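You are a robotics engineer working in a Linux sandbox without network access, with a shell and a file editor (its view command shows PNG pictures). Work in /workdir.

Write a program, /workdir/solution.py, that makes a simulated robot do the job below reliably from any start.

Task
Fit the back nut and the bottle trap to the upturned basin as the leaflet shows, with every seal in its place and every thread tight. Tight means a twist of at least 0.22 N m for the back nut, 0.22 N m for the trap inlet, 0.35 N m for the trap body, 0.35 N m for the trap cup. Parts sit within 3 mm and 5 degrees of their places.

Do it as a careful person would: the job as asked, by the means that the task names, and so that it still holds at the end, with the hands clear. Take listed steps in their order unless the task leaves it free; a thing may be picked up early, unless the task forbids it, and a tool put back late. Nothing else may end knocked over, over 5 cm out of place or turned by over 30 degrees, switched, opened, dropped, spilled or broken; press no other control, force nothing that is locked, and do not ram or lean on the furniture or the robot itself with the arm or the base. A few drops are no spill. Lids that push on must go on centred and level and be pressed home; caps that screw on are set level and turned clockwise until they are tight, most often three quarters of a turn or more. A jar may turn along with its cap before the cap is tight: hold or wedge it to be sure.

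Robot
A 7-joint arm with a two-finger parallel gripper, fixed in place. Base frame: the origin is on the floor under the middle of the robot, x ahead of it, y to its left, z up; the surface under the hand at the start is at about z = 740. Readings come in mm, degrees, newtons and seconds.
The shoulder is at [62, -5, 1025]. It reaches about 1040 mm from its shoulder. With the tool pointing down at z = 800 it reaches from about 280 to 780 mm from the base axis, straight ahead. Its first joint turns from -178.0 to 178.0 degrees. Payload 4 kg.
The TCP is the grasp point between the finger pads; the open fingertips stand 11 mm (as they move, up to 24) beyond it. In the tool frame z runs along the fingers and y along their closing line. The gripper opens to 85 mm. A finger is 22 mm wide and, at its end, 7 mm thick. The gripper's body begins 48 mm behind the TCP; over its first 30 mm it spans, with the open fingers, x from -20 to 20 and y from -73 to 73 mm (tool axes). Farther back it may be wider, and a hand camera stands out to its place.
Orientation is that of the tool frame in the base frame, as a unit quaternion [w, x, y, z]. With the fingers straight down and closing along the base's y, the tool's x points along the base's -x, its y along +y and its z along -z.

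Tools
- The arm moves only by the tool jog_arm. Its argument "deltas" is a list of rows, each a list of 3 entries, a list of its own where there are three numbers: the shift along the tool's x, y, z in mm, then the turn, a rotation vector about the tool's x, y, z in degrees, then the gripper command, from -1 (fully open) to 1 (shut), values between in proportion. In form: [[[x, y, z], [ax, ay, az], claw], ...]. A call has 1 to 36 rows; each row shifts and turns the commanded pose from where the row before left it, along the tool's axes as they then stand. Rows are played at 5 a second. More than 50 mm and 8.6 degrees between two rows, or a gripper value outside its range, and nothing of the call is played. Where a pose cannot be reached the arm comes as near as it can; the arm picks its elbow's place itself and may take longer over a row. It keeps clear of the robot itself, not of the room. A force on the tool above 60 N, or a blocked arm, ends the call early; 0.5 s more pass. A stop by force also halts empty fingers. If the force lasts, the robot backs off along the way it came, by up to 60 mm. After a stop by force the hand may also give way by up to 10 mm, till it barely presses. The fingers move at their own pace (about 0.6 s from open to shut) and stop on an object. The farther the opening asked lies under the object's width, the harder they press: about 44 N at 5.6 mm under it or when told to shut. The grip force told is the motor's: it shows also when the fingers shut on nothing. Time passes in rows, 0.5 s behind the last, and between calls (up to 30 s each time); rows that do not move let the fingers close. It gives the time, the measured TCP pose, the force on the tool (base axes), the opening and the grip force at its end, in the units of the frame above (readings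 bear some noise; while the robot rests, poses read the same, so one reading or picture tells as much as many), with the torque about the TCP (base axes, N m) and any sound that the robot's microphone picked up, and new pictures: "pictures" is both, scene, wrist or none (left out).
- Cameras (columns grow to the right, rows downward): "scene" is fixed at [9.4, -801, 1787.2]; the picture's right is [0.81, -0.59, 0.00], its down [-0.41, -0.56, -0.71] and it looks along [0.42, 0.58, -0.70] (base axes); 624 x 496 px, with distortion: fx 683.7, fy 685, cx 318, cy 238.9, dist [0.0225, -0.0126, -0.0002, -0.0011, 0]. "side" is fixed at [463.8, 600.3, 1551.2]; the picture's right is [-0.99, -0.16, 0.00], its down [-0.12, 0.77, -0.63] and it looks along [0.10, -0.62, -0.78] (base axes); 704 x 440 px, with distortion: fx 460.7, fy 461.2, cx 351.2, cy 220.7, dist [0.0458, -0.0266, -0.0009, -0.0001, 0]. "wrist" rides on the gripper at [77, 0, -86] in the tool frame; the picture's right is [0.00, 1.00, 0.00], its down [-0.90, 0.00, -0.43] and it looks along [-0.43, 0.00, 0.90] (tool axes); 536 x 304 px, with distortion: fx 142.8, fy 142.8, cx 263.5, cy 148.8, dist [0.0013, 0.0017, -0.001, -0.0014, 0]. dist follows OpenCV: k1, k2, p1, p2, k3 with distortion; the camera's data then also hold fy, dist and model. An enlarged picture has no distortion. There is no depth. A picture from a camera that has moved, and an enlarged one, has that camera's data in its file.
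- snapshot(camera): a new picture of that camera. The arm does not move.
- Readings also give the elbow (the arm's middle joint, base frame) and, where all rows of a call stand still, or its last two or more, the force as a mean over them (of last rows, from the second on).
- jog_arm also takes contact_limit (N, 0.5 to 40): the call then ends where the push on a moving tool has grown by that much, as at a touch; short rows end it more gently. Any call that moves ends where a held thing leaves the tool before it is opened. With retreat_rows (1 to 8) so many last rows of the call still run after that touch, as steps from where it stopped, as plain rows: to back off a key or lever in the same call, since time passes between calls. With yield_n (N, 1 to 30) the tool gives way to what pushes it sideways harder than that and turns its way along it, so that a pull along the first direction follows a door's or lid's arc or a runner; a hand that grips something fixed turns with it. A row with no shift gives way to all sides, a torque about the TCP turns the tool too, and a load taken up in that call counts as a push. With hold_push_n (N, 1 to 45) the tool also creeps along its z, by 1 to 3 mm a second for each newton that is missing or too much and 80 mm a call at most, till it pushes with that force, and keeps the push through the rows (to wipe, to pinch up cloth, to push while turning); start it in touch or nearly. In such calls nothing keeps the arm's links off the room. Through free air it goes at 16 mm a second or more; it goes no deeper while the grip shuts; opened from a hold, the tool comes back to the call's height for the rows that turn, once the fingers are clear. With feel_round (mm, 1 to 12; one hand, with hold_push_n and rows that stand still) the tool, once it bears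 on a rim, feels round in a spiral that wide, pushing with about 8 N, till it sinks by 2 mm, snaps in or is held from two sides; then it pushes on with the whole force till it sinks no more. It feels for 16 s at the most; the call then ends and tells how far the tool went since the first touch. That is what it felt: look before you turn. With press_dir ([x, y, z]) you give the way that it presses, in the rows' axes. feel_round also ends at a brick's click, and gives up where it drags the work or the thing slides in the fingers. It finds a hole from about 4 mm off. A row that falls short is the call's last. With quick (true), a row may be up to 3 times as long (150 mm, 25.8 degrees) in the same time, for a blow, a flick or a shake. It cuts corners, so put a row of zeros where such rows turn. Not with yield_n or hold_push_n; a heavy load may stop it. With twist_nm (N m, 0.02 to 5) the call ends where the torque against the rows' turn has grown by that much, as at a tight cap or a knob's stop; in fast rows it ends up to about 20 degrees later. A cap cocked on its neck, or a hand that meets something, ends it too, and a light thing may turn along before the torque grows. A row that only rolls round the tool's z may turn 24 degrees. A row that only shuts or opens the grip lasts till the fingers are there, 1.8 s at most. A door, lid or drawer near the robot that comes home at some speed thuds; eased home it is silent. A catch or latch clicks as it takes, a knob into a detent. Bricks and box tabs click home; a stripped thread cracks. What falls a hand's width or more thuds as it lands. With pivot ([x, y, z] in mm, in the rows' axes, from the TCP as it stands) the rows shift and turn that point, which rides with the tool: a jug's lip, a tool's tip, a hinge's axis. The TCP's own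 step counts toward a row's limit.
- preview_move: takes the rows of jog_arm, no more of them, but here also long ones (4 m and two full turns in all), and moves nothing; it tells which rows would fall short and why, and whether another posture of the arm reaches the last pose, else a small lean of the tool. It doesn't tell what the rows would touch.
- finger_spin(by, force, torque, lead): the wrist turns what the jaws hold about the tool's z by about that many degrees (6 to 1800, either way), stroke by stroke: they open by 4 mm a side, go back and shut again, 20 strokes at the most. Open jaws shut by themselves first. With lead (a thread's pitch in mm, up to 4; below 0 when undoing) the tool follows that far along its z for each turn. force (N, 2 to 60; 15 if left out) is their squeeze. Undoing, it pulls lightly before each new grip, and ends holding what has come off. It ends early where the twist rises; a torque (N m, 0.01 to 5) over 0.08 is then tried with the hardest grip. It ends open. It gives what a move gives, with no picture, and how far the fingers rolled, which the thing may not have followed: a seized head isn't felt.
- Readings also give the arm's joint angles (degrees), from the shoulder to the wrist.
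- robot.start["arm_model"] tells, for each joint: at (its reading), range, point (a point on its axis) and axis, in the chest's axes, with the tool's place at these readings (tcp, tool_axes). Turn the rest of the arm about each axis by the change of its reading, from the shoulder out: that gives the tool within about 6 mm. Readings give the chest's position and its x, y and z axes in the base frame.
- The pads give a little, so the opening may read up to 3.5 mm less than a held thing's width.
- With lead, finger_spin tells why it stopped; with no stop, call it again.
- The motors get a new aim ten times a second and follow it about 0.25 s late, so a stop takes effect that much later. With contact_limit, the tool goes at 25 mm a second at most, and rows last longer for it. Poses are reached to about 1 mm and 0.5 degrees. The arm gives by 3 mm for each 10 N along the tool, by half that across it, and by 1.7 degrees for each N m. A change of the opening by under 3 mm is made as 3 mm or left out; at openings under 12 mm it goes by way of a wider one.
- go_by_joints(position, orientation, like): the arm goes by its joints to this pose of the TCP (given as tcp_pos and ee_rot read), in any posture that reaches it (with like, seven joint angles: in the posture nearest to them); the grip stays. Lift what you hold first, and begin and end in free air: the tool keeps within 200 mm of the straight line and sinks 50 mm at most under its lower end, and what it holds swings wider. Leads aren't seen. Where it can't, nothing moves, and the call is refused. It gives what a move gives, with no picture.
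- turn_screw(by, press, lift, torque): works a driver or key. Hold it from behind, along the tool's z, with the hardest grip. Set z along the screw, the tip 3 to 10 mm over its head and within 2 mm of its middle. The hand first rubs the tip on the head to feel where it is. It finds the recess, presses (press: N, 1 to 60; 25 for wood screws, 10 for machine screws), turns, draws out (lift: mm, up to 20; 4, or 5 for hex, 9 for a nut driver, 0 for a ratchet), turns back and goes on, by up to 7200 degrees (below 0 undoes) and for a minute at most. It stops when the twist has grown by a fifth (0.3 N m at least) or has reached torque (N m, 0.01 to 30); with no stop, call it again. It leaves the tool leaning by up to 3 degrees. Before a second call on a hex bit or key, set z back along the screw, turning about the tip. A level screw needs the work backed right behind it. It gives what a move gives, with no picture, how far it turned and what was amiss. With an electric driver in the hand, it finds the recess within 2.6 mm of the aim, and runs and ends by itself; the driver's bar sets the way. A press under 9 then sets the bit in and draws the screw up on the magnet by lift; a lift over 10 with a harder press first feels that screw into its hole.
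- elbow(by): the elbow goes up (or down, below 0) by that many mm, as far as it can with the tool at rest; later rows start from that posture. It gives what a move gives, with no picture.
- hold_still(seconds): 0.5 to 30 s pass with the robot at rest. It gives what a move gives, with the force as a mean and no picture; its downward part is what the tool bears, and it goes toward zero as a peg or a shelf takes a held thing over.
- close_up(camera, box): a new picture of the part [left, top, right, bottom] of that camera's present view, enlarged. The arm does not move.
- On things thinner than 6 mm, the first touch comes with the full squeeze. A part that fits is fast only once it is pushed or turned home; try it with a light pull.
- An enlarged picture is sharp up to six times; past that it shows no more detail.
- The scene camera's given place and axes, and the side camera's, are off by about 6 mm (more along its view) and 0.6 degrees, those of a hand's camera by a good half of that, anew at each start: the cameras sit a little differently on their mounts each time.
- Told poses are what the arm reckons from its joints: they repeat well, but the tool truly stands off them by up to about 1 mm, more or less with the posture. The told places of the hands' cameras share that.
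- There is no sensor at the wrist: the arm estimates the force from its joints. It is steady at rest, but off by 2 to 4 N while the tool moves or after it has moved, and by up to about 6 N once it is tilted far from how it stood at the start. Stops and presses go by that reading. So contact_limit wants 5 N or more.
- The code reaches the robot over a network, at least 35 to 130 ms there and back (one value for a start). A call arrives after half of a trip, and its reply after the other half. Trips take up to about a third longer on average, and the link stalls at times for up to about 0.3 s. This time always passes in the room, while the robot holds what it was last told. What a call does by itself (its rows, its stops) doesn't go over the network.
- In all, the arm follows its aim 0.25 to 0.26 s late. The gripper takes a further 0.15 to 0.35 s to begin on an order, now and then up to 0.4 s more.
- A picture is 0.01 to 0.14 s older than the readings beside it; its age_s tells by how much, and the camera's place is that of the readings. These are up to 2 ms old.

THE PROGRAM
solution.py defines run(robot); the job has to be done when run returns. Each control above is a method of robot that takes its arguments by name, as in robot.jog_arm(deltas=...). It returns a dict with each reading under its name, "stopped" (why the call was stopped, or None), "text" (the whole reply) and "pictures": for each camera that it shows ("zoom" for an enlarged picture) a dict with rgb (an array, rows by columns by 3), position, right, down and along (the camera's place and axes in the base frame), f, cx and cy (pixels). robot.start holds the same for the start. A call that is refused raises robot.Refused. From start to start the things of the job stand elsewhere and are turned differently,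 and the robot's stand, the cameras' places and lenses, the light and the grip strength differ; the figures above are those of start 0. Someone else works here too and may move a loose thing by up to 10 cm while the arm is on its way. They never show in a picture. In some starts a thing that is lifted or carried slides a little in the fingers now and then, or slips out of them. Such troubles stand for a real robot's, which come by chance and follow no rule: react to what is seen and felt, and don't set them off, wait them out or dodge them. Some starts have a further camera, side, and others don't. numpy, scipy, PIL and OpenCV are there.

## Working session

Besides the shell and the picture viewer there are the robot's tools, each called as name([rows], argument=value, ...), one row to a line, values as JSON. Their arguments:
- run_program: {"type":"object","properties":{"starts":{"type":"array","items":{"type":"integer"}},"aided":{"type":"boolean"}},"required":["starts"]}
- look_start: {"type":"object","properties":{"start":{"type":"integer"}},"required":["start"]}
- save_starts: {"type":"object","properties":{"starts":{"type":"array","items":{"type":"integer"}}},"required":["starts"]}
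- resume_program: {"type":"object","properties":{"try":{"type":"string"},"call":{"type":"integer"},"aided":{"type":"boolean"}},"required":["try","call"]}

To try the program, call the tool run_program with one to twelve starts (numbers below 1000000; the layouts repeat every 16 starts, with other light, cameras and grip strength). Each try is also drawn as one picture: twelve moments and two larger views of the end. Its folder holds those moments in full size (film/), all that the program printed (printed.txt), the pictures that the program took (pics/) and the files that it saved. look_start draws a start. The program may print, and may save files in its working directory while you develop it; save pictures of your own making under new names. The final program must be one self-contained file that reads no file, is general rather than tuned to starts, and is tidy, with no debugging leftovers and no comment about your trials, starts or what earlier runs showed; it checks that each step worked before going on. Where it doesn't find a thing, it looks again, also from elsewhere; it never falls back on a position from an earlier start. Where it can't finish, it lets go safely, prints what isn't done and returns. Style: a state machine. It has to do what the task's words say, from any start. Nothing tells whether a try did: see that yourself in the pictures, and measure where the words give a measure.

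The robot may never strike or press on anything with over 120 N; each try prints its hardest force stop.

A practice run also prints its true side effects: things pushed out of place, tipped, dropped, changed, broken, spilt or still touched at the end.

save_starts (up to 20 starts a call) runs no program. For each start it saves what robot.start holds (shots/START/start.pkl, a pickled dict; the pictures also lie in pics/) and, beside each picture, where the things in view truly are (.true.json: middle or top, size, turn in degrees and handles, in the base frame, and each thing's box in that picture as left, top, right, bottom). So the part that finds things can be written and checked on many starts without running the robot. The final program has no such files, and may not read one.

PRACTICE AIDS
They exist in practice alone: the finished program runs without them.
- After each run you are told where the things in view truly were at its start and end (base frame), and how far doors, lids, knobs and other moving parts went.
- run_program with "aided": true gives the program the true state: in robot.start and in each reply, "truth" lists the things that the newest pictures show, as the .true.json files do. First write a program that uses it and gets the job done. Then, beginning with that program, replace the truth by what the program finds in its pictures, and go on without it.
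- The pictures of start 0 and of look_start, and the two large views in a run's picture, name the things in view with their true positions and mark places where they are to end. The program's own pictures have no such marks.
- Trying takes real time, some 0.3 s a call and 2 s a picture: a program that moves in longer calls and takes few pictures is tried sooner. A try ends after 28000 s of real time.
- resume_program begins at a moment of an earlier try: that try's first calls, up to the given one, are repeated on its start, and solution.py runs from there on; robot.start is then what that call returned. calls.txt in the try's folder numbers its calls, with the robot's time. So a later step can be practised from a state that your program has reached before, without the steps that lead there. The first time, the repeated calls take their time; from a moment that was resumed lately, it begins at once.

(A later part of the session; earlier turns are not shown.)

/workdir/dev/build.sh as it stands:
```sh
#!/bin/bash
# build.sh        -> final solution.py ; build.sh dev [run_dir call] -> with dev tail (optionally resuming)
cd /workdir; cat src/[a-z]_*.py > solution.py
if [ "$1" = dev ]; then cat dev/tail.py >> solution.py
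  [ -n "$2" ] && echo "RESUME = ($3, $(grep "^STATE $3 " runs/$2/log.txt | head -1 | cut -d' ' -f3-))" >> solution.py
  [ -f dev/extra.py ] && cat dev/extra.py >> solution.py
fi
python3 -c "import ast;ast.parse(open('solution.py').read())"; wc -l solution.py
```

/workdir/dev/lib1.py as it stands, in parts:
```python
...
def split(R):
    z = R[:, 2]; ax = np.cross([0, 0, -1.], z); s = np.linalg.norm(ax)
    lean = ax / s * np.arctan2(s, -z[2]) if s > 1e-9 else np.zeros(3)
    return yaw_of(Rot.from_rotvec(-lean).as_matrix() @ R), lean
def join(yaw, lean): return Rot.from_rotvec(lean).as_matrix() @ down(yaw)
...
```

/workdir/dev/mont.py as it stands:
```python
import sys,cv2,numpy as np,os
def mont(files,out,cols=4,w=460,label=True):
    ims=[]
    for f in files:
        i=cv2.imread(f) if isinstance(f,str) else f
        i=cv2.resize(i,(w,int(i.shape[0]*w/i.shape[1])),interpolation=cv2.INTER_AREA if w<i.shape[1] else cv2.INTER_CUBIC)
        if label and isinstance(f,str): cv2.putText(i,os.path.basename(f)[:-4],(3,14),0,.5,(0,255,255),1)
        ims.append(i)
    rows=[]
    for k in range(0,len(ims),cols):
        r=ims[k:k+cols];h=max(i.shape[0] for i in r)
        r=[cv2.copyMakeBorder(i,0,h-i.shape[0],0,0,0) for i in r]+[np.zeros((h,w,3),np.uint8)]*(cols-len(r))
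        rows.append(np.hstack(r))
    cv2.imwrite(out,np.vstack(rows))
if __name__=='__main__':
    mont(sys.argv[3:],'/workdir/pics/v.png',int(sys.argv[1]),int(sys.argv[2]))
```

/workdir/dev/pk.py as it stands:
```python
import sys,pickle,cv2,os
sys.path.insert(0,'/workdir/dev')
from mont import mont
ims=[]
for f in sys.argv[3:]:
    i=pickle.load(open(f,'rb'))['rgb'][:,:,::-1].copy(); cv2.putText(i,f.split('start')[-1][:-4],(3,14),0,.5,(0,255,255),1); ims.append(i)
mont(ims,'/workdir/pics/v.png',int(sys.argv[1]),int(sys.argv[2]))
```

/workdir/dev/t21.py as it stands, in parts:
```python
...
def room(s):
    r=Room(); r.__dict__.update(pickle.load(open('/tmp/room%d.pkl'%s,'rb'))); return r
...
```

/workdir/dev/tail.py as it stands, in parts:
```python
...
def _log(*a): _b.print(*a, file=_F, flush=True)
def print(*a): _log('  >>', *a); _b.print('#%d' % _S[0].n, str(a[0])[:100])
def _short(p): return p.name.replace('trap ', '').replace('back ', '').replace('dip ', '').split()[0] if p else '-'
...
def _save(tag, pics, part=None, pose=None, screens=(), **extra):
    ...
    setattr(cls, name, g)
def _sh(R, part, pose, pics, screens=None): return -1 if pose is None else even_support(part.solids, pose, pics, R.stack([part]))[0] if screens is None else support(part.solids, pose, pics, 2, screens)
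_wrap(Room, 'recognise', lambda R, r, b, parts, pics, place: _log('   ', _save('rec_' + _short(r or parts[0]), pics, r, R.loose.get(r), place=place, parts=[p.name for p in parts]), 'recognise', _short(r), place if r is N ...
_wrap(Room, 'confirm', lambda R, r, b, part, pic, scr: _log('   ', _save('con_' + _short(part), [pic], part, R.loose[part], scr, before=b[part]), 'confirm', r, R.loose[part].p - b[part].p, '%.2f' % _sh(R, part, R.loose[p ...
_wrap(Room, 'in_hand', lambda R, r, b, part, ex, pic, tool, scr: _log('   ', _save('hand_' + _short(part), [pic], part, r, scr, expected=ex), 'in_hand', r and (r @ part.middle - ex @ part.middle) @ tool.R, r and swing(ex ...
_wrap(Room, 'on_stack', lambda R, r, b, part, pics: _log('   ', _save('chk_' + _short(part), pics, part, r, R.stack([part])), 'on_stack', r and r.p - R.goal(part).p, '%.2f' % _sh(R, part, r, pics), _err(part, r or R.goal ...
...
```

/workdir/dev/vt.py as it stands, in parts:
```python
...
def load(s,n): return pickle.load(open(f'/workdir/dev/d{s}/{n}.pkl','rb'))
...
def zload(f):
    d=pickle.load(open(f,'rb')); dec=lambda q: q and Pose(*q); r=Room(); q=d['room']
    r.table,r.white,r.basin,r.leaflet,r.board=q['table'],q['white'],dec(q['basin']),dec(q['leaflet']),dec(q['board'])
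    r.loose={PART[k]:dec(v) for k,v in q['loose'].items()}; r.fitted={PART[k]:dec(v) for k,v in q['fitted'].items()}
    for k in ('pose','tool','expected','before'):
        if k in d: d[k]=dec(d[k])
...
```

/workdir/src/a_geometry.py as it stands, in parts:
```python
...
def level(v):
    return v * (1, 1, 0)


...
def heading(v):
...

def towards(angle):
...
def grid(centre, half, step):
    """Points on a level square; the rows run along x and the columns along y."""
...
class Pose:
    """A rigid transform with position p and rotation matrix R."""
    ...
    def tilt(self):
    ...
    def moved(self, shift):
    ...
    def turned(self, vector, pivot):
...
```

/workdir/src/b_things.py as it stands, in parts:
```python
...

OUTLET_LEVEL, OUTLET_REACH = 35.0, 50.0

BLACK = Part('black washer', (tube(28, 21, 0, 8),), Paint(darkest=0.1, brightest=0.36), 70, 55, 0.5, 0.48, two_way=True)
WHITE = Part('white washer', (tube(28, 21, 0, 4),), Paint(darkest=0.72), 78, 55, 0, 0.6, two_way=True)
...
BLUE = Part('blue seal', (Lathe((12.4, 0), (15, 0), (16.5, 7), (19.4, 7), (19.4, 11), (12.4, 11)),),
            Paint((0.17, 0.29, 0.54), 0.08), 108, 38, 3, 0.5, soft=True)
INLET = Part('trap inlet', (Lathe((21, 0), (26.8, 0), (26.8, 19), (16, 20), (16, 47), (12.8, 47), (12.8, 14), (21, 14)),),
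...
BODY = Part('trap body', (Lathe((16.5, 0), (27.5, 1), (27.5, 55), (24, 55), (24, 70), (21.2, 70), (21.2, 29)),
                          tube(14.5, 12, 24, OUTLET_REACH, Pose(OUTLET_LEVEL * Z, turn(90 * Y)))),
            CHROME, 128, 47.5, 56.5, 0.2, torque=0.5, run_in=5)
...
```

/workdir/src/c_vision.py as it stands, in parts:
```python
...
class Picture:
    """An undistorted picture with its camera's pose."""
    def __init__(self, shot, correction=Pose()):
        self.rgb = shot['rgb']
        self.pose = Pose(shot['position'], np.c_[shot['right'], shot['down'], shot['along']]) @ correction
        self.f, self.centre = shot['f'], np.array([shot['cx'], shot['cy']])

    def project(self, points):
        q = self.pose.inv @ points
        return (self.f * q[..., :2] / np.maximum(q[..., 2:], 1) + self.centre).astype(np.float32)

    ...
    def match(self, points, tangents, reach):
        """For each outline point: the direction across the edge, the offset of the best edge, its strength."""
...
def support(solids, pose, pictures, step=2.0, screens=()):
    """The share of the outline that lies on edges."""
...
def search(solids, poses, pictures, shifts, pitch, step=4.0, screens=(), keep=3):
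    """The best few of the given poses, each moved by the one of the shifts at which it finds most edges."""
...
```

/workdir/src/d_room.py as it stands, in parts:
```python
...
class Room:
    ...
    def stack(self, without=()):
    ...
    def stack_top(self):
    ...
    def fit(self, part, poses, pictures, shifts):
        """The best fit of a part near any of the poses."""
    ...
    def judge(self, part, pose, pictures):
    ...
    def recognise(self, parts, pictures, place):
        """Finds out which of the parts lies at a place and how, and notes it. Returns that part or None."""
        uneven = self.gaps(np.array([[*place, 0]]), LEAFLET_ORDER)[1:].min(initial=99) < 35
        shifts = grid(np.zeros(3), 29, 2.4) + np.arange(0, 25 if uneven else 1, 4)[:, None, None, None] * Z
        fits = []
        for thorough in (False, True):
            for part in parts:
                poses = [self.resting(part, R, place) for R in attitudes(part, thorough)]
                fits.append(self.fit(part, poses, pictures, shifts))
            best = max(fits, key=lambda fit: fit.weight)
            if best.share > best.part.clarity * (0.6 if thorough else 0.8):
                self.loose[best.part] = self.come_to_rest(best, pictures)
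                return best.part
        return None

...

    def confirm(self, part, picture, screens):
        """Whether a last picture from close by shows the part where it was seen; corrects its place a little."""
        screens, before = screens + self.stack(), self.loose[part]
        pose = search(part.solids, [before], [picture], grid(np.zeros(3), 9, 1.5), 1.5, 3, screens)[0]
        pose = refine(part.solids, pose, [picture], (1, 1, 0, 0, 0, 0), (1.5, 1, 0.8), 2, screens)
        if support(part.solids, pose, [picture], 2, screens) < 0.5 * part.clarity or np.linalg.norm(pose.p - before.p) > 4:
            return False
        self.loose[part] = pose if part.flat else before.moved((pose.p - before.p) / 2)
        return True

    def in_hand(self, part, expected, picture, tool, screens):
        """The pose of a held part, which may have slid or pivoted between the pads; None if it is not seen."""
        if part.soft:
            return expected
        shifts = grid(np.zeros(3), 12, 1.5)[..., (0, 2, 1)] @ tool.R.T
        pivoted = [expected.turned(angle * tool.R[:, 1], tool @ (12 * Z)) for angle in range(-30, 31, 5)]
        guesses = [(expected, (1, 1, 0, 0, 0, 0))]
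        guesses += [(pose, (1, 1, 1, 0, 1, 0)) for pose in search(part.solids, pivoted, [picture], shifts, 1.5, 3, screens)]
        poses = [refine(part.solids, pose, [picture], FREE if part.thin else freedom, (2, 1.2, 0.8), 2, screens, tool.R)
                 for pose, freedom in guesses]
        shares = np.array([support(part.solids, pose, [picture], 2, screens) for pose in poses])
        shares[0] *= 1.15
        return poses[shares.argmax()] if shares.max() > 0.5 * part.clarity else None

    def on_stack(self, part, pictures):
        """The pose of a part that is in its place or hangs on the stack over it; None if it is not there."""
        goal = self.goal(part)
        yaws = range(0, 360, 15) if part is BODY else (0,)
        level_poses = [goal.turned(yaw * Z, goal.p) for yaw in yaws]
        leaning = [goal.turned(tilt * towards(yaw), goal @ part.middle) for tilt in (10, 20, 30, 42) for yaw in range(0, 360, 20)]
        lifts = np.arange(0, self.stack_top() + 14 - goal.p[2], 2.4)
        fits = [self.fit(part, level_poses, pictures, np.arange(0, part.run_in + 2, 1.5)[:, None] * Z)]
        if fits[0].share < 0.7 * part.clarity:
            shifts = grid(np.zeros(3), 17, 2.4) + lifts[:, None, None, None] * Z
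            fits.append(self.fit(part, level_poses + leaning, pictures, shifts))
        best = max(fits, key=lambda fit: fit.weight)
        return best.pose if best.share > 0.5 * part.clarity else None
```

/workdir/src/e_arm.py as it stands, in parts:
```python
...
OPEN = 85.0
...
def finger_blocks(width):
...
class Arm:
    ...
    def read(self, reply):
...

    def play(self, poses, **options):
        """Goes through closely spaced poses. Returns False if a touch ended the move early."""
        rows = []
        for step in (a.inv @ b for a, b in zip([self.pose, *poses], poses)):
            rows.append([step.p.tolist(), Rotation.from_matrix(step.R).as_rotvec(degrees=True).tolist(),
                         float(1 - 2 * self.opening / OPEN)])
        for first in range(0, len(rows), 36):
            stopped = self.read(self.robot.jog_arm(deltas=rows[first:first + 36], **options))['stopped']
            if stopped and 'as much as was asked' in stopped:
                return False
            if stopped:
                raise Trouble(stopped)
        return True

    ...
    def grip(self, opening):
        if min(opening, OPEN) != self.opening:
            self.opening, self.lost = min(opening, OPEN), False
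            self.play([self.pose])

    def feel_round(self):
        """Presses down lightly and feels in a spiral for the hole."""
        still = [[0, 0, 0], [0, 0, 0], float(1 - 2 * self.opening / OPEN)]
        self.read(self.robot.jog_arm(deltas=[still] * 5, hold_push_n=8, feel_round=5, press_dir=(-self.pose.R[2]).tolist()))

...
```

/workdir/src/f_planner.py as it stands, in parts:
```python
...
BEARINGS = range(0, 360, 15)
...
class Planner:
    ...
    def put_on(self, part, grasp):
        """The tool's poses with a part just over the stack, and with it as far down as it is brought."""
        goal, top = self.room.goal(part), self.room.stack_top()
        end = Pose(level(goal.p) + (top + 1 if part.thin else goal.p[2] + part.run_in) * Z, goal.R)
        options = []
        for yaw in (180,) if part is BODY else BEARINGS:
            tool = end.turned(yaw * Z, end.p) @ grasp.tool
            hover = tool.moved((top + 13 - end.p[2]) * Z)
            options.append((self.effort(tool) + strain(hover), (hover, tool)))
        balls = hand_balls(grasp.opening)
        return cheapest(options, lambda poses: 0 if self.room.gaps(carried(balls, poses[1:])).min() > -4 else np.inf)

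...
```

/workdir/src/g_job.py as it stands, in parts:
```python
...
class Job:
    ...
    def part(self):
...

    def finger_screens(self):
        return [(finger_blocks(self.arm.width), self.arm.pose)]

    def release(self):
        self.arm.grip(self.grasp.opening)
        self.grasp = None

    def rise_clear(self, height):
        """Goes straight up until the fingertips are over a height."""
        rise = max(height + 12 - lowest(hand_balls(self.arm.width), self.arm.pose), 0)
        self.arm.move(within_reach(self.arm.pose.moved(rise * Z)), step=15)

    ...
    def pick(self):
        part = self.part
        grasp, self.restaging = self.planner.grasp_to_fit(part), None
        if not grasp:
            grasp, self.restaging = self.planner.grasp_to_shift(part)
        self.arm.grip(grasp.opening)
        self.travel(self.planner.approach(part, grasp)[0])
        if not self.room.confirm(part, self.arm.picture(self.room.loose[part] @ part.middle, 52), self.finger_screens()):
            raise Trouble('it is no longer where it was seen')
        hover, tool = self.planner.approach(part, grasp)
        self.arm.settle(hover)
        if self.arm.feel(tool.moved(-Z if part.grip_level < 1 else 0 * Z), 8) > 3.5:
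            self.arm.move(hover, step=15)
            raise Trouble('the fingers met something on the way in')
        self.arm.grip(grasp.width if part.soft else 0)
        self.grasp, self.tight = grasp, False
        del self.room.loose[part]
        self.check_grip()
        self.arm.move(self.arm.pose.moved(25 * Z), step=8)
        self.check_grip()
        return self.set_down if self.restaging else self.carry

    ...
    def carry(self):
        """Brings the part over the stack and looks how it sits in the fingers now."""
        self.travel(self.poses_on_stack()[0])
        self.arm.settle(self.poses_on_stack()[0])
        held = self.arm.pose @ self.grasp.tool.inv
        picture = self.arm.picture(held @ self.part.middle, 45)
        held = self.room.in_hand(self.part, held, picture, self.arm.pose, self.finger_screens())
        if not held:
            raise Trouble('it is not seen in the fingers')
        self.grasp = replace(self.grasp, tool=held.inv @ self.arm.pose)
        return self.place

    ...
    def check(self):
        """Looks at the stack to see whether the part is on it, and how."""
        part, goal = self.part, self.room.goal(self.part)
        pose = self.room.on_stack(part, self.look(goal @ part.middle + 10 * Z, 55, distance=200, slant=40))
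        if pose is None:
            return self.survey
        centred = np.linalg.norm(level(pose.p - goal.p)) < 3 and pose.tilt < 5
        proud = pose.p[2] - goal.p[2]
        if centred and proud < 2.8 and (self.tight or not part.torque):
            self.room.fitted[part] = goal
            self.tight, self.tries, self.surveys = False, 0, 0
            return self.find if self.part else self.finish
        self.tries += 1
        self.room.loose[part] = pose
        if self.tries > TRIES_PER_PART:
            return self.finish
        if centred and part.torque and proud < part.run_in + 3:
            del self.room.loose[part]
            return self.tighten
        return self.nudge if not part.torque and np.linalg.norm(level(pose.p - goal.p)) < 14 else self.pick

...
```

```bash
cd /workdir; rm dev/extra.py; python3 - <<'E'
import pickle,glob
last={}
for f in sorted(glob.glob('/workdir/runs/032_start7/z*.pkl')):
    d=pickle.load(open(f,'rb'))
    cur={k:(d['truth'][k]['yaw'],d['truth'][k]['centre'][2]) for k in ('back nut','trap inlet','trap body','trap cup') if k in d['truth']}
    if cur!=last: print(f[-22:-4],cur)
    last=cur
import numpy as np
print(np.degrees(np.arctan2(d['room']['basin'][1][1,0],d['room']['basin'][1][0,0])))
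E
ls dev/d7 | head -50 | tr '\n' ' '; python3 dev/pk.py 1 1300 dev/d7/leaf_wrist.pkl
```

```text
32_start7/z001_sur {'back nut': (67.0, 747.0), 'trap inlet': (105.0, 763.0), 'trap body': (104.0, 767.0), 'trap cup': (-137.0, 764.0)}
art7/z022_hand_nut {'back nut': (66.0, 876.0), 'trap inlet': (105.0, 763.0), 'trap body': (104.0, 767.0), 'trap cup': (-137.0, 764.0)}
tart7/z023_chk_nut {'back nut': (60.0, 829.0), 'trap inlet': (105.0, 763.0), 'trap body': (104.0, 767.0), 'trap cup': (-137.0, 764.0)}
t7/z032_hand_inlet {'back nut': (60.0, 829.0), 'trap inlet': (104.0, 898.0), 'trap body': (104.0, 767.0), 'trap cup': (-137.0, 764.0)}
rt7/z033_chk_inlet {'back nut': (60.0, 829.0), 'trap inlet': (101.0, 866.0), 'trap body': (104.0, 767.0), 'trap cup': (-137.0, 764.0)}
art7/z042_rec_body {'back nut': (60.0, 829.0), 'trap inlet': (101.0, 866.0), 'trap body': (-45.0, 765.0), 'trap cup': (-137.0, 764.0)}
art7/z044_rec_body {'back nut': (60.0, 829.0), 'trap inlet': (101.0, 866.0), 'trap body': (159.0, 775.0), 'trap cup': (-137.0, 764.0)}
rt7/z046_hand_body {'back nut': (60.0, 829.0), 'trap inlet': (101.0, 866.0), 'trap body': (91.0, 939.0), 'trap cup': (-137.0, 764.0)}
art7/z047_chk_body {'back nut': (60.0, 829.0), 'trap inlet': (101.0, 866.0), 'trap body': (-99.0, 903.0), 'trap cup': (-137.0, 764.0)}
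art7/z060_hand_cup {'back nut': (60.0, 829.0), 'trap inlet': (101.0, 866.0), 'trap body': (-99.0, 903.0), 'trap cup': (-138.0, 994.0)}
tart7/z061_chk_cup {'back nut': (60.0, 829.0), 'trap inlet': (101.0, 866.0), 'trap body': (-103.0, 903.0), 'trap cup': (35.0, 951.0)}
-0.4308976705494304
basin.pkl black0.pkl black1.pkl black2.pkl blue0.pkl blue1.pkl blue2.pkl body0.pkl body1.pkl body2.pkl cal0.pkl cal1.pkl cal2.pkl cal3.pkl cal4.pkl cal5.pkl cal6.pkl calls.txt cup0.pkl cup1.pkl cup2.pkl film film.png green0.pkl green1.pkl green2.pkl inlet0.pkl inlet1.pkl inlet2.pkl leaf_scene.pkl leaf_wrist.pkl nut0.pkl nut1.pkl nut2.pkl pics printed.txt red0.pkl red1.pkl red2.pkl solution.py sur0.pkl sur1.pkl sur2.pkl sur3.pkl sur4.pkl tube0.pkl tube1.pkl tube2.pkl white0.pkl white1.pkl 
```

View /workdir/pics/v.png

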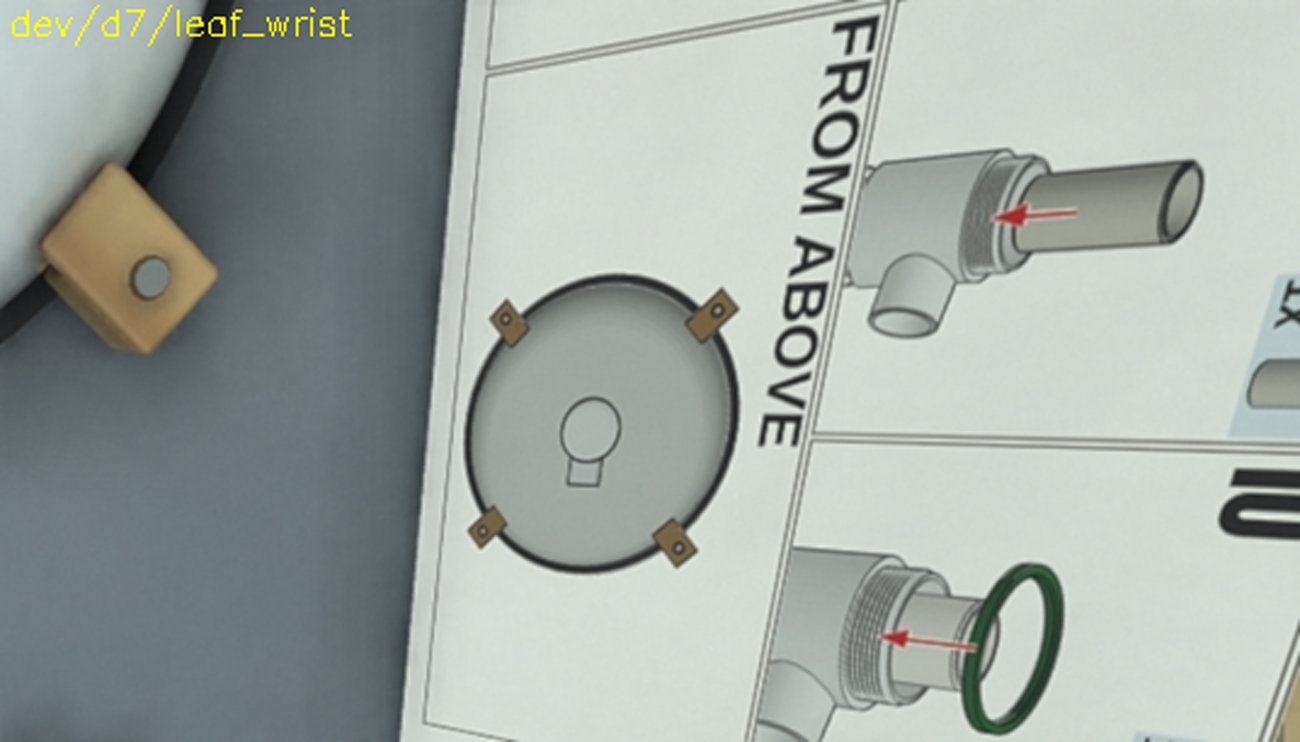

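```bash
cd /workdir; cat > dev/ed.py <<'E'
def sub(f,a,b):
    import glob
    f=glob.glob('/workdir/src/%s_*.py'%f)[0] if len(f)==1 else f
    s=open(f).read(); assert s.count(a)==1,(f,a,s.count(a)); open(f,'w').write(s.replace(a,b))
def between(f,a,b,new):
    import glob
    f=glob.glob('/workdir/src/%s_*.py'%f)[0] if len(f)==1 else f
    s=open(f).read(); assert s.count(a)==1,(f,a,s.count(a)); i=s.index(a); j=s.index(b,i+1) if b else len(s); open(f,'w').write(s[:i]+new+s[j:])
E
python3 - <<'E'
exec(open('dev/ed.py').read())
sub('c','''        self.rgb = shot['rgb']
''','''        self.shot, self.correction, self.rgb = shot, correction, shot['rgb']
''')
sub('c','''    def project(self, points):''','''    def widened(self, factor):
        """The picture stretched sideways, so that a ring that is squashed between the fingers looks round."""
        rgb = cv2.resize(self.rgb, None, fx=factor, fy=1)
        return Picture({**self.shot, 'rgb': rgb, 'cx': (self.centre[0] + 0.5) * factor - 0.5}, self.correction)

    def project(self, points):''')
between('d','    def in_hand(','        shifts = grid','''    def in_hand(self, part, expected, picture, tool, width):
        """The pose of a held part, which may have slid or pivoted between the pads; None if it is not seen."""
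        if part.soft:
            picture, width = picture.widened(2 * part.radius / width), 2 * part.radius
        screens = [(finger_blocks(width), tool)]
''')
sub('d','''        return poses[shares.argmax()] if shares.max() > 0.5 * part.clarity else None
''','''        if shares.max() < 0.5 * part.clarity:
            return None
        pose = poses[shares.argmax()]
        return pose.moved((expected.p - pose.p) @ tool.R[:, 1] * tool.R[:, 1]) if part.soft else pose
''')
between('d','    def on_stack(',None,'''    def on_stack(self, part, pictures):
        """The pose of a part that is in its place or hangs on the stack over it; None if it is not there."""
        goal = self.goal(part)
        middle = goal @ part.middle
        upright = [goal.turned(yaw * Z, middle) for yaw in (range(0, 360, 5) if part is BODY else (0,))]
        seated = self.fit(part, upright, pictures, np.arange(0, part.run_in + 2, 1.5)[:, None] * Z)
        askew = [goal.turned(tilt * towards(yaw), middle) for tilt in (10, 20, 30, 42) for yaw in range(0, 360, 20)]
        askew += upright[::3] + ([] if part.two_way else [goal.turned(180 * X, middle)])
        lifts = np.arange(0, self.stack_top() + 14 - goal.p[2], 2.4)
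        hung = self.fit(part, askew, pictures, grid(np.zeros(3), 17, 2.4) + lifts[:, None, None, None] * Z)
        best = hung if hung.weight > 1.1 * seated.weight else seated
        return best.pose if best.share > 0.6 * part.clarity else None
''')
sub('g','''self.room.in_hand(self.part, held, picture, self.arm.pose, self.finger_screens())''','''self.room.in_hand(self.part, held, picture, self.arm.pose, self.arm.width)''')
between('g','    def finger_screens','    def rise_clear','''    def release(self):
        """Opens the fingers; a squashed seal is let out by steps, so that it does not spring away."""
        for opening in np.arange(self.arm.width + 4, self.part.grip_width + 3, 4) if self.part.soft else ():
            self.arm.grip(opening)
        self.arm.grip(self.grasp.opening)
        self.grasp = None

''')
sub('g','''        if not self.room.confirm(part, self.arm.picture(self.room.loose[part] @ part.middle, 52), self.finger_screens()):''',
'''        picture = self.arm.picture(self.room.loose[part] @ part.middle, 52)
        if not self.room.confirm(part, picture, self.arm.pose, self.arm.width):''')
sub('d','def confirm(self, part, picture, screens):','def confirm(self, part, picture, tool, width):')
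sub('d','screens, before = screens + self.stack(), self.loose[part]','screens, before = [(finger_blocks(width), tool), *self.stack()], self.loose[part]')
sub('g','''        return self.nudge if not part.torque and np.linalg.norm(level(pose.p - goal.p)) < 14 else self.pick''',
'''        hangs = not part.torque and pose.tilt < 50 and np.linalg.norm(level(pose.p - goal.p)) < 14
        return self.nudge if hangs else self.pick''')
sub('e','''            self.play([self.pose])
''','''            self.read(self.robot.jog_arm(deltas=[self.row(Pose())]))
''')
between('e','    def play(','        for first in','''    def row(self, step):
        return [step.p.tolist(), Rotation.from_matrix(step.R).as_rotvec(degrees=True).tolist(), float(1 - 2 * self.opening / OPEN)]

    def play(self, poses, **options):
        """Goes through closely spaced poses. Returns False if a touch ended the move early."""
        rows = [self.row(a.inv @ b) for a, b in zip([self.pose, *poses], poses)]
''')
sub('e','''        still = [[0, 0, 0], [0, 0, 0], float(1 - 2 * self.opening / OPEN)]
        self.read(self.robot.jog_arm(deltas=[still] * 5, hold_push_n=8, feel_round=5, press_dir=(-self.pose.R[2]).tolist()))''',
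'''        down = (-self.pose.R[2]).tolist()
        self.read(self.robot.jog_arm(deltas=[self.row(Pose())] * 5, hold_push_n=8, feel_round=5, press_dir=down))''')
sub('f','for yaw in (180,) if part is BODY else BEARINGS:','for yaw in (BODY_TURNS,) if part is BODY else BEARINGS:')
sub('b','''OUTLET_LEVEL, OUTLET_REACH = 35.0, 50.0
''','''OUTLET_LEVEL, OUTLET_REACH = 35.0, 50.0
BODY_TURNS = 913.0              # degrees from where the body is set on to where it ends, with its seal pressed
''')
sub('b','108, 38, 3, 0.5, soft=True','108, 38, 4, 0.5, soft=True')
sub('dev/tail.py',"lambda R, r, b, part, pic, scr: _log('   ', _save('con_' + _short(part), [pic], part, R.loose[part], scr, before=b[part]), 'confirm', r, R.loose[part].p - b[part].p, '%.2f' % _sh(R, part, R.loose[part], [pic], scr)","lambda R, r, b, part, pic, tool, w: _log('   ', _save('con_' + _short(part), [pic], part, R.loose[part], _fs(tool, w), before=b[part]), 'confirm', r, R.loose[part].p - b[part].p, '%.2f' % _sh(R, part, R.loose[part], [pic], _fs(tool, w))")
sub('dev/tail.py',"lambda R, r, b, part, ex, pic, tool, scr: _log('   ', _save('hand_' + _short(part), [pic], part, r, scr, expected=ex)","lambda R, r, b, part, ex, pic, tool, w: _log('   ', _save('hand_' + _short(part), [pic], part, r, _fs(tool, w), expected=ex)")
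sub('dev/tail.py',"'%.2f' % _sh(R, part, r, [pic], scr)","'%.2f' % (_sh(R, part, r, [pic.widened(38.8 / w)], _fs(tool, 38.8)) if part.soft else _sh(R, part, r, [pic], _fs(tool, w)))")
sub('dev/tail.py',"def _sh(","def _fs(tool, w): return [(finger_blocks(w), tool)]\ndef _sh(")
E
cat > dev/t28.py <<'E'
exec(open('/workdir/dev/vt.py').read())
for f in sorted(glob.glob('/workdir/runs/032_*/z*hand_blue.pkl')):
    d,r,P=zload(f); q=r.in_hand(BLUE,d['expected'],P[0],d['tool'],d['width']); print(f[-30:],q.p-d['expected'].p,q.tilt,support(BLUE.solids,q,[P[0].widened(38.8/d['width'])],2,[(finger_blocks(38.8),d['tool'])]),q@BLUE.middle-d['truth']['blue seal']['centre'])
for f in sorted(glob.glob('/workdir/runs/032_*/z*chk*.pkl')):
    if '032_start0' in f and int(f.split('/z')[1][:3])>32: continue
    d,r,P=zload(f); p=d['part']; t0=time.time(); q=r.on_stack(p,P); print(f[-30:],q.p-r.goal(p).p,'%.0f yaw %.0f %.2f %.0fs'%(q.tilt,heading(q.R[:,0]),r.judge(p,q,P).share,time.time()-t0))
E
python3 dev/t28.py
```

```text
/032_start0/z026_hand_blue.pkl [ 0.63 -0.37  0.  ] 0.22928642866097707 0.29539296003025023 [ 0.11 -0.25  0.51]
/032_start7/z026_hand_blue.pkl [ 0.7  -0.01 -0.1 ] 0.21299370595642877 0.2708342006470361 [0.49 0.21 0.37]
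/032_start0/z015_chk_black.pkl [-0.1   0.13  0.39] 2 yaw -90 0.54 3s
/032_start0/z019_chk_white.pkl [ 0.52  0.04 -0.51] 1 yaw -90 0.47 3s
ns/032_start0/z023_chk_nut.pkl [-0.   -0.04  0.15] 1 yaw -90 0.29 5s
s/032_start0/z027_chk_blue.pkl [ 2.72  3.73 18.2 ] 179 yaw 90 0.42 3s
s/032_start0/z028_chk_blue.pkl [-1.14  0.86 18.29] 179 yaw 90 0.44 3s
/032_start0/z032_chk_inlet.pkl [-0.23  0.08  7.33] 0 yaw -90 0.42 6s
/032_start7/z015_chk_black.pkl [ 0.28 -0.12  0.99] 2 yaw -90 0.55 3s
/032_start7/z019_chk_white.pkl [ 1.02 -0.19 -0.93] 4 yaw -90 0.48 3s
ns/032_start7/z023_chk_nut.pkl [0.2  0.25 0.87] 1 yaw -90 0.30 5s
s/032_start7/z027_chk_blue.pkl [-0.4   0.52  0.31] 1 yaw -90 0.64 3s
/032_start7/z033_chk_inlet.pkl [ 0.21 -0.03 -0.09] 0 yaw -90 0.45 8s
ns/032_start7/z039_chk_red.pkl [ 0.26 -0.4   0.02] 0 yaw -91 0.44 4s
s/032_start7/z047_chk_body.pkl [ 0.16 -0.26 -0.13] 0 yaw -100 0.37 21s
s/032_start7/z051_chk_tube.pkl [ 0.27  1.25 -0.23] 1 yaw -90 0.54 6s
/032_start7/z057_chk_green.pkl [-0.13  0.46  0.72] 1 yaw -90 0.48 6s
ns/032_start7/z061_chk_cup.pkl [ 0.3   0.62 -0.67] 1 yaw -90 0.31 9s
```

```bash
cd /workdir; sed -i 's/if shares.max() < 0.5 \* part.clarity:/if shares.max() < 0.35 * part.clarity:/' src/d_room.py; cat > dev/an.py <<'E'
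import sys,re,glob
# short digest of logs: only what is out of the ordinary
for pat in sys.argv[1:]:
  for f in sorted(glob.glob('/workdir/runs/%s*/log.txt'%pat)):
    print('==',f.split('/')[-2]); seq=[]; last=None
    for l in open(f):
        l=l.rstrip()
        if l.startswith('STATE'): continue
        m=re.match(r'#(\d+) t(\d+) (\w+) (\S+)',l)
        if m:
            if m[4]!=last: seq.append('\n %s#%s'%(m[4],m[1])); last=m[4]
            seq.append({'FIND':'f','PICK':'p','CARRY':'c','PLACE':'pl','CHECK':'k','TIGHTEN':'T','UNSEAT':'u','SET_DOWN':'sd'}.get(m[3],m[3])); continue
        z=re.search(r'z\d+',l); z=z[0] if z else ''
        if '>>' in l: seq.append('{%s}'%l.split(': ',2)[-1][:60].strip())
        elif 'finger_spin' in l: seq.append(''.join(re.findall(r'rolled: (\d+)',l))+('!' if 'rose' in l else '')+('' if 'rose' in l or 'stopped' not in l else '{%s}'%l.split('stopped')[1][:40]))
        elif 'heard' in l: seq.append('{%s}'%l[l.index('heard'):][:40])
        elif "! jog_arm []" in l: seq.append('FEELROUND')
        elif ' cal ' in l:
            if float(l.split()[-1])>.4: seq.append('cal%s'%l.split()[-1])
        elif 'recognise -' in l: seq.append('(%s none)'%z)
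        elif 'on_stack None' in l: seq.append('(%s None)'%z)
        elif 'Traceback' in l or 'Error' in l: seq.append(l)
        else:
            e=re.search(r'err\[([^\]]*)\] tilt(\d+)/(\d+)',l)
            if e:
                v=[float(x) for x in e[1].split()]
                if max(map(abs,v))>2.2 or 5<abs(int(e[2])-int(e[3]))<175: seq.append('(%s %s err%s t%s/%s)'%(z,l.split()[1][:3],v,e[2],e[3]))
                if 'in_hand' in l:
                    s=[float(x) for x in re.search(r'in_hand \[([^\]]*)\]',l)[1].split()]
                    if max(map(abs,s))>3: seq.append('(%s slid%s)'%(z,s))
                if 'on_stack' in l and 'yaw' in l: seq.append(re.search(r'yaw\S+',l)[0])
    print(' '.join(seq))
E
python3 dev/an.py 032_start7; dev/build.sh dev
```

```text
== 032_start7

 black#0 BEGIN SURVEY CALIBRATE SEARCH f p c pl k 
 white#125 f p c pl k 
 nut#159 f p c pl T 900 171! k 
 blue#201 f p c pl k 
 inlet#235 f p {stopped in row 4: the held thing left the tool; the commande} RECOVER LET_GO f p c pl FEELROUND T 940 142! k 
 red#295 f u f (z035 rec err[-0.2, 0.3, -0.8] t0/6) u f p c pl k 
 body#365 f p sd f p sd f p c pl T 840 70! k yaw-91/-99 
 tube#445 f p c pl k 
 green#477 f u f u f p c pl k 
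 cup#542 f p c pl T 872! k 
 -#582 FINISH {>> The trap is fitted.}
1644 solution.py
```

run_program(starts=[0,1,2,3,13], aided=true)

```text
start 0: the program ran to its end; ended at 2115 s after 946 calls; force stops 0; side effects: none; picture: runs/037_start0/film.png
truly, at the start (base frame, mm): thick black washer middle [571.0, 219.0, 764.0], turned -92.0 degrees; white washer middle [664.0, 316.0, 762.0], turned -92.0 degrees; blue seal middle [475.0, 61.0, 745.0], turned 49.0 degrees; red seal middle [574.0, 319.0, 762.0], turned -92.0 degrees; dip tube middle [512.0, -140.0, 770.0], turned 90.0 degrees; green seal middle [751.0, 213.0, 762.0], turned -92.0 degrees; back nut middle [623.0, 139.0, 747.0], turned 149.0 degrees; trap inlet middle [668.0, -427.0, 763.0], turned -65.0 degrees; trap body middle [571.0, -342.0, 767.0], turned 109.0 degrees; trap cup middle [496.0, -227.0, 764.0], turned -95.0 degrees
truly, at the end (base frame, mm): thick black washer middle [718.0, -50.0, 814.0], turned -96.0 degrees; white washer middle [718.0, -50.0, 820.0], turned -93.0 degrees; blue seal middle [717.0, -50.0, 853.0], turned 59.0 degrees; red seal middle [718.0, -50.0, 865.0], turned -139.0 degrees; dip tube middle [718.0, -50.0, 927.0], turned 104.0 degrees; green seal middle [718.0, -49.0, 932.0], turned -90.0 degrees; back nut middle [718.0, -50.0, 829.0], turned 134.0 degrees; trap inlet middle [718.0, -50.0, 866.0], turned -71.0 degrees; trap body middle [718.0, -61.0, 903.0], turned -88.0 degrees; trap cup middle [496.0, -227.0, 764.0], turned -95.0 degrees
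#109 black washer: carry: stopped in row 5: the held thing left the tool; the commanded pose is now the m
#390 trap body: set_down: stopped in row 5: the held thing left the tool; the commanded pose is now the m
#489 trap body: set_down: stopped in row 14: the held thing left the tool; the commanded pose is now the 
#946 Not done: green seal, trap cup
calls 946 clock 2115 cpu 673

start 1: the program ran to its end; ended at 1772 s after 790 calls; force stops 0; side effects: none; picture: runs/037_start1/film.png
truly, at the start (base frame, mm): thick black washer middle [532.0, 165.0, 764.0], turned -84.0 degrees; white washer middle [612.0, 274.0, 762.0], turned -84.0 degrees; blue seal middle [720.0, 38.0, 745.0], turned 150.0 degrees; red seal middle [522.0, 265.0, 762.0], turned -84.0 degrees; dip tube middle [453.0, -228.0, 770.0], turned 159.0 degrees; green seal middle [711.0, 184.0, 762.0], turned -84.0 degrees; back nut middle [416.0, 210.0, 747.0], turned -3.0 degrees; trap inlet middle [701.0, -365.0, 763.0], turned -91.0 degrees; trap body middle [510.0, -432.0, 767.0], turned -160.0 degrees; trap cup middle [738.0, -524.0, 764.0], turned -106.0 degrees
truly, at the end (base frame, mm): thick black washer middle [619.0, -99.0, 814.0], turned -88.0 degrees; white washer middle [619.0, -100.0, 820.0], turned -85.0 degrees; blue seal middle [618.0, -99.0, 853.0], turned 157.0 degrees; red seal middle [618.0, -100.0, 865.0], turned -93.0 degrees; dip tube middle [618.0, -100.0, 927.0], turned -174.0 degrees; green seal middle [619.0, -100.0, 925.0], turned -112.0 degrees; back nut middle [618.0, -100.0, 829.0], turned -61.0 degrees; trap inlet middle [618.0, -100.0, 866.0], turned -111.0 degrees; trap body middle [621.0, -111.0, 903.0], turned -77.0 degrees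; trap cup middle [618.0, -100.0, 951.0], turned 79.0 degrees
#790 The trap is fitted.
calls 790 clock 1772 cpu 359

start 2: the program ran to its end; ended at 652 s after 311 calls; force stops 0; side effects: none; picture: runs/037_start2/film.png
truly, at the start (base frame, mm): thick black washer middle [429.0, 154.0, 764.0], turned -97.0 degrees; white washer middle [531.0, 243.0, 762.0], turned -97.0 degrees; blue seal middle [702.0, 109.0, 745.0], turned -62.0 degrees; red seal middle [441.0, 254.0, 762.0], turned -97.0 degrees; dip tube middle [575.0, -218.0, 770.0], turned 67.0 degrees; green seal middle [608.0, 133.0, 762.0], turned -97.0 degrees; back nut middle [680.0, 203.0, 754.0], turned 10.0 degrees; trap inlet middle [711.0, -253.0, 763.0], turned 134.0 degrees; trap body middle [581.0, -336.0, 767.0], turned -171.0 degrees; trap cup middle [494.0, -214.0, 764.0], turned -104.0 degrees; seal board middle [525.0, 193.0, 751.0], turned -97.0 degrees
truly, at the end (base frame, mm): thick black washer middle [618.0, -50.0, 814.0], turned -127.0 degrees; white washer middle [619.0, -50.0, 820.0], turned -97.0 degrees; blue seal middle [702.0, 109.0, 745.0], turned -62.0 degrees; red seal middle [441.0, 254.0, 762.0], turned -97.0 degrees; dip tube middle [575.0, -218.0, 770.0], turned 67.0 degrees; green seal middle [608.0, 133.0, 762.0], turned -97.0 degrees; back nut middle [680.0, 203.0, 754.0], turned 10.0 degrees; trap inlet middle [711.0, -253.0, 763.0], turned 134.0 degrees; trap body middle [581.0, -336.0, 767.0], turned -171.0 degrees; trap cup middle [494.0, -214.0, 764.0], turned -104.0 degrees; seal board middle [525.0, 193.0, 751.0], turned -97.0 degrees
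#311 Not done: white washer, back nut, blue seal, trap inlet, red seal, trap body, dip tube, green seal, 
calls 311 clock 652 cpu 196

start 3: the program ran to its end; ended at 541 s after 343 calls; force stops 0; side effects: none; picture: runs/037_start3/film.png
truly, at the start (base frame, mm): thick black washer middle [518.0, 160.0, 764.0], turned -71.0 degrees; white washer middle [570.0, 284.0, 762.0], turned -71.0 degrees; blue seal middle [765.0, 62.0, 745.0], turned -83.0 degrees; red seal middle [485.0, 255.0, 762.0], turned -71.0 degrees; dip tube middle [698.0, -261.0, 770.0], turned -155.0 degrees; green seal middle [688.0, 220.0, 762.0], turned -71.0 degrees; back nut middle [645.0, 334.0, 759.0], turned -150.0 degrees; trap inlet middle [365.0, -53.0, 763.0], turned 72.0 degrees; trap body middle [468.0, -341.0, 767.0], turned 173.0 degrees; trap cup middle [409.0, -225.0, 764.0], turned 34.0 degrees; seal board middle [586.0, 237.0, 751.0], turned -71.0 degrees
truly, at the end (base frame, mm): thick black washer middle [586.0, -262.0, 744.0], turned -166.0 degrees; white washer middle [570.0, 284.0, 762.0], turned -71.0 degrees; blue seal middle [765.0, 62.0, 745.0], turned -83.0 degrees; red seal middle [485.0, 255.0, 762.0], turned -71.0 degrees; dip tube middle [698.0, -261.0, 770.0], turned -155.0 degrees; green seal middle [688.0, 220.0, 762.0], turned -71.0 degrees; back nut middle [645.0, 334.0, 759.0], turned -150.0 degrees; trap inlet middle [365.0, -53.0, 763.0], turned 72.0 degrees; trap body middle [468.0, -341.0, 767.0], turned 173.0 degrees; trap cup middle [409.0, -225.0, 764.0], turned 34.0 degrees
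#121 black washer: place: it does not go down
#140 black washer: pick: the fingers do not hold it
#157 black washer: pick: the fingers do not hold it
#174 black washer: pick: the fingers do not hold it
#188 black washer: pick: the fingers do not hold it
#205 black washer: pick: the fingers do not hold it
#222 black washer: pick: the fingers do not hold it
#239 black washer: pick: the fingers do not hold it
#256 black washer: pick: the fingers do not hold it
#273 black washer: pick: the fingers do not hold it
#290 black washer: pick: the fingers do not hold it
#307 black washer: pick: the fingers do not hold it
#324 black washer: pick: the fingers do not hold it
#340 black washer: pick: the fingers do not hold it
#343 Not done: black washer, white washer, back nut, blue seal, trap inlet, red seal, trap body, dip tube
calls 343 clock 541 cpu 93

start 13: the program ran to its end; ended at 1315 s after 526 calls; force stops 0; side effects: none; picture: runs/037_start13/film.png
truly, at the start (base frame, mm): thick black washer middle [484.0, 77.0, 764.0], turned -86.0 degrees; white washer middle [566.0, 184.0, 762.0], turned -86.0 degrees; blue seal middle [490.0, 284.0, 745.0], turned 96.0 degrees; red seal middle [477.0, 177.0, 762.0], turned -86.0 degrees; dip tube middle [627.0, -290.0, 770.0], turned -141.0 degrees; green seal middle [664.0, 91.0, 762.0], turned -86.0 degrees; back nut middle [721.0, 324.0, 747.0], turned 135.0 degrees; trap inlet middle [491.0, -83.0, 763.0], turned -65.0 degrees; trap body middle [660.0, -375.0, 767.0], turned -179.0 degrees; trap cup middle [461.0, -174.0, 764.0], turned -178.0 degrees; seal board middle [570.0, 134.0, 751.0], turned -86.0 degrees
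truly, at the end (base frame, mm): thick black washer middle [669.0, -100.0, 814.0], turned -115.0 degrees; white washer middle [669.0, -100.0, 820.0], turned -129.0 degrees; blue seal middle [667.0, -100.0, 853.0], turned 30.0 degrees; red seal middle [668.0, -100.0, 865.0], turned -123.0 degrees; dip tube middle [669.0, -100.0, 927.0], turned -147.0 degrees; green seal middle [668.0, -100.0, 925.0], turned -109.0 degrees; back nut middle [668.0, -100.0, 829.0], turned 138.0 degrees; trap inlet middle [668.0, -100.0, 866.0], turned -66.0 degrees; trap body middle [668.0, -111.0, 903.0], turned -92.0 degrees; trap cup middle [668.0, -100.0, 951.0], turned -9.0 degrees
#526 The trap is fitted.
calls 526 clock 1315 cpu 279
```

```bash
cd /workdir; python3 dev/an.py 037
```

```text
== 037_start0

 black#0 BEGIN SURVEY CALIBRATE SEARCH f p c {stopped in row 5: the held thing left the tool; the commande} RECOVER LET_GO f (z014 none) SURVEY SEARCH f p c pl k 
 white#170 f p c pl k 
 nut#203 f p c pl T 950 113! k 
 blue#245 f p c pl k 
 inlet#283 f p c (z035 in_ err[-2.7, -0.9, -1.3] t0/0) pl T 880 192! k 
 red#325 f u f p c pl k 
 body#375 f p sd {stopped in row 5: the held thing left the tool; the commande} LET_GO f (z044 none) SURVEY SEARCH f p sd f p sd f p sd f (z053 rec err[-0.8, -1.0, 3.4] t90/90) p (z054 con err[-0.5, -0.3, 3.4] t90/90) sd {stopped in row 14: the held thing left the tool; the command} LET_GO f (z055 none) SURVEY SEARCH f p sd f p sd f p sd f p c (z066 slid[0.8, 0.4, 5.6]) pl T 830 85! k yaw-86/-88 
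 tube#614 f p c pl k 
 green#648 f u f u f u f p c pl k NUDGE k NUDGE k NUDGE k NUDGE k NUDGE k NUDGE k NUDGE k NUDGE k NUDGE k NUDGE k NUDGE k FINISH {green seal, trap cup}
== 037_start1

 black#0 BEGIN SURVEY CALIBRATE SEARCH f p c pl k 
 white#127 f p c pl k 
 nut#160 f p c pl T 950 119! k 
 blue#196 f p c pl k 
 inlet#234 f p c pl T 920 143! k 
 red#273 f u f p c (z035 slid[0.3, -0.1, -3.4]) pl k 
 body#323 f p sd f p sd f p c pl T 924! k yaw-75/-74 
 tube#405 f p c pl k 
 green#439 f u f u f p c pl k NUDGE k NUDGE k NUDGE k NUDGE k NUDGE k NUDGE k NUDGE k NUDGE k NUDGE k NUDGE k NUDGE k NUDGE k 
 cup#748 f p c pl T 890 28! k 
 -#789 FINISH {>> The trap is fitted.}
== 037_start13

 black#0 BEGIN SURVEY CALIBRATE SEARCH f p c pl k 
 white#126 f p c pl k 
 nut#160 f p c pl T 920 170! k 
 blue#199 f p c pl k 
 inlet#233 f p c pl T 910 143! k 
 red#275 f u f p c pl k 
 body#326 f p sd f p sd f p c (z043 in_ err[0.9, -1.4, 3.1] t0/0) pl T 860 41! k yaw-84/-85 
 tube#407 f p c pl k 
 green#441 f u f p c pl k 
 cup#489 f p c pl T 905! k 
 -#525 FINISH {>> The trap is fitted.}
== 037_start2

 black#0 BEGIN SURVEY CALIBRATE SEARCH f p c pl k 
 white#126 f p c pl k (z019 None) SURVEY SEARCH k (z021 None) SURVEY SEARCH k (z023 None) SURVEY SEARCH (z025 none) k (z026 None) SURVEY SEARCH k (z028 None) SURVEY SEARCH (z030 none) k (z031 None) SURVEY SEARCH (z033 none) k (z034 None) SURVEY SEARCH k (z036 None) SURVEY SEARCH FINISH {white washer, back nut, blue seal, trap inlet, red seal, tra}
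== 037_start3

 black#0 BEGIN SURVEY CALIBRATE SEARCH f p c (z014 slid[0.1, 0.6, -4.2]) pl FEELROUND {it does not go down} RECOVER sd f p {the fingers do not hold it} RECOVER LET_GO f p {the fingers do not hold it} RECOVER LET_GO f p {the fingers do not hold it} RECOVER LET_GO f p {the fingers do not hold it} RECOVER LET_GO f p {the fingers do not hold it} RECOVER LET_GO f p {the fingers do not hold it} RECOVER LET_GO f p {the fingers do not hold it} RECOVER LET_GO f p {the fingers do not hold it} RECOVER LET_GO f p {the fingers do not hold it} RECOVER LET_GO f p {the fingers do not hold it} RECOVER LET_GO f p {the fingers do not hold it} RECOVER LET_GO f p {the fingers do not hold it} RECOVER LET_GO f p {the fingers do not hold it} RECOVER LET_GO f FINISH {black washer, white washer, back nut, blue seal, trap inlet,}
```

```bash
cd /workdir; dev/lg 037_start3 170 | sed -n '/FIND black/,$p' | head -28; dev/lg 037_start2 170 | sed -n '/FIND white/,$p' | head -12; python3 dev/mont.py 1 1400 runs/037_start3/z014*.jpg runs/037_start2/z019*.jpg
```

```text
#93 t189 FIND black w85.3 tries0
    z012 recognise black [518.5 159.9 760.2] 0.55 err[ 0.5 -0.1  0.2] tilt0/0
#99 t208 PICK black w85.3 tries0
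    grasp pitch 0 open 71 lean 0
    z013 confirm True [-0.1  0.2 -0. ] 0.56 err[0.4 0.1 0.2] tilt0/0
    feel left [0.3 0.1 1.3]
#108 t220 CARRY black w55.8 tries0
    z014 in_hand [ 0.1  0.6 -4.2] [-0. -1.  0.] 0.48 err[-0.1 -0.6  0.2] tilt1/1 exp err[-0.6 -0.2 -4. ] tilt0/1
#113 t225 PLACE black w54.7 tries0
    feel left [ 0.5 -0.1 -7. ]
     ! jog_arm [] chest axes: [[1.0, 0.0, 0.0002], [0.0, 1.0, 0.0001], [-0.0002, -0.0001, 1.0]]
    feel left [ 0.1 -0.9 -6.8]
  >> black washer: place: it does not go down
#121 t253 RECOVER black w54.7 tries1
#121 t253 SET_DOWN black w54.7 tries1
    feel left [-0.1  0.8 -7.9]
#127 t263 FIND black w70.7 tries2
    z015 recognise black [ 579.3 -251.1  740.2] 0.58 err[ 0.3 -1.1  0.2] tilt0/0
#134 t271 PICK black w84.7 tries2
    grasp pitch 0 open 71 lean 0
    z016 confirm True [0.  0.3 0. ] 0.57 err[ 0.3 -0.8  0.2] tilt0/0
    feel left [0.8 0.3 0.6]
  >> black washer: pick: the fingers do not hold it
#140 t280 RECOVER black w30.3 tries3
#140 t280 LET_GO black w30.3 tries3
#142 t283 FIND black w71.7 tries3
    z017 recognise black [ 580.8 -252.3  740.2] 0.57 err[ 0.8 -0.3  0.2] tilt0/0
#149 t291 PICK black w85.3 tries3
#126 t248 FIND white w85.3 tries0
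    z016 recognise white [530.3 243.6 760.1] 0.65 err[-0.7  0.6  0.1] tilt0/0
#132 t261 PICK white w85.3 tries0
    grasp pitch 0 open 71 lean 0
    z017 confirm True [-0.6 -0.1  0. ] 0.63 err[-1.2  0.5  0.1] tilt0/0
    feel left [-0.   0.8  0.6]
#141 t276 CARRY white w54.8 tries0
    z018 in_hand [-1.  -0.3 -1.2] [ 0.  -1.9 -0. ] 0.39 err[-1.1  0.9  0.5] tilt1/1 exp err[-0.4  0.2 -0.7] tilt0/1
#146 t282 PLACE white w54.8 tries0
    feel left [-0.   0.3 -3.9]
#153 t293 CHECK white w71.2 tries0
    z019 on_stack None -1.00 err[-1.7  1.   0.1] tilt0/0
```

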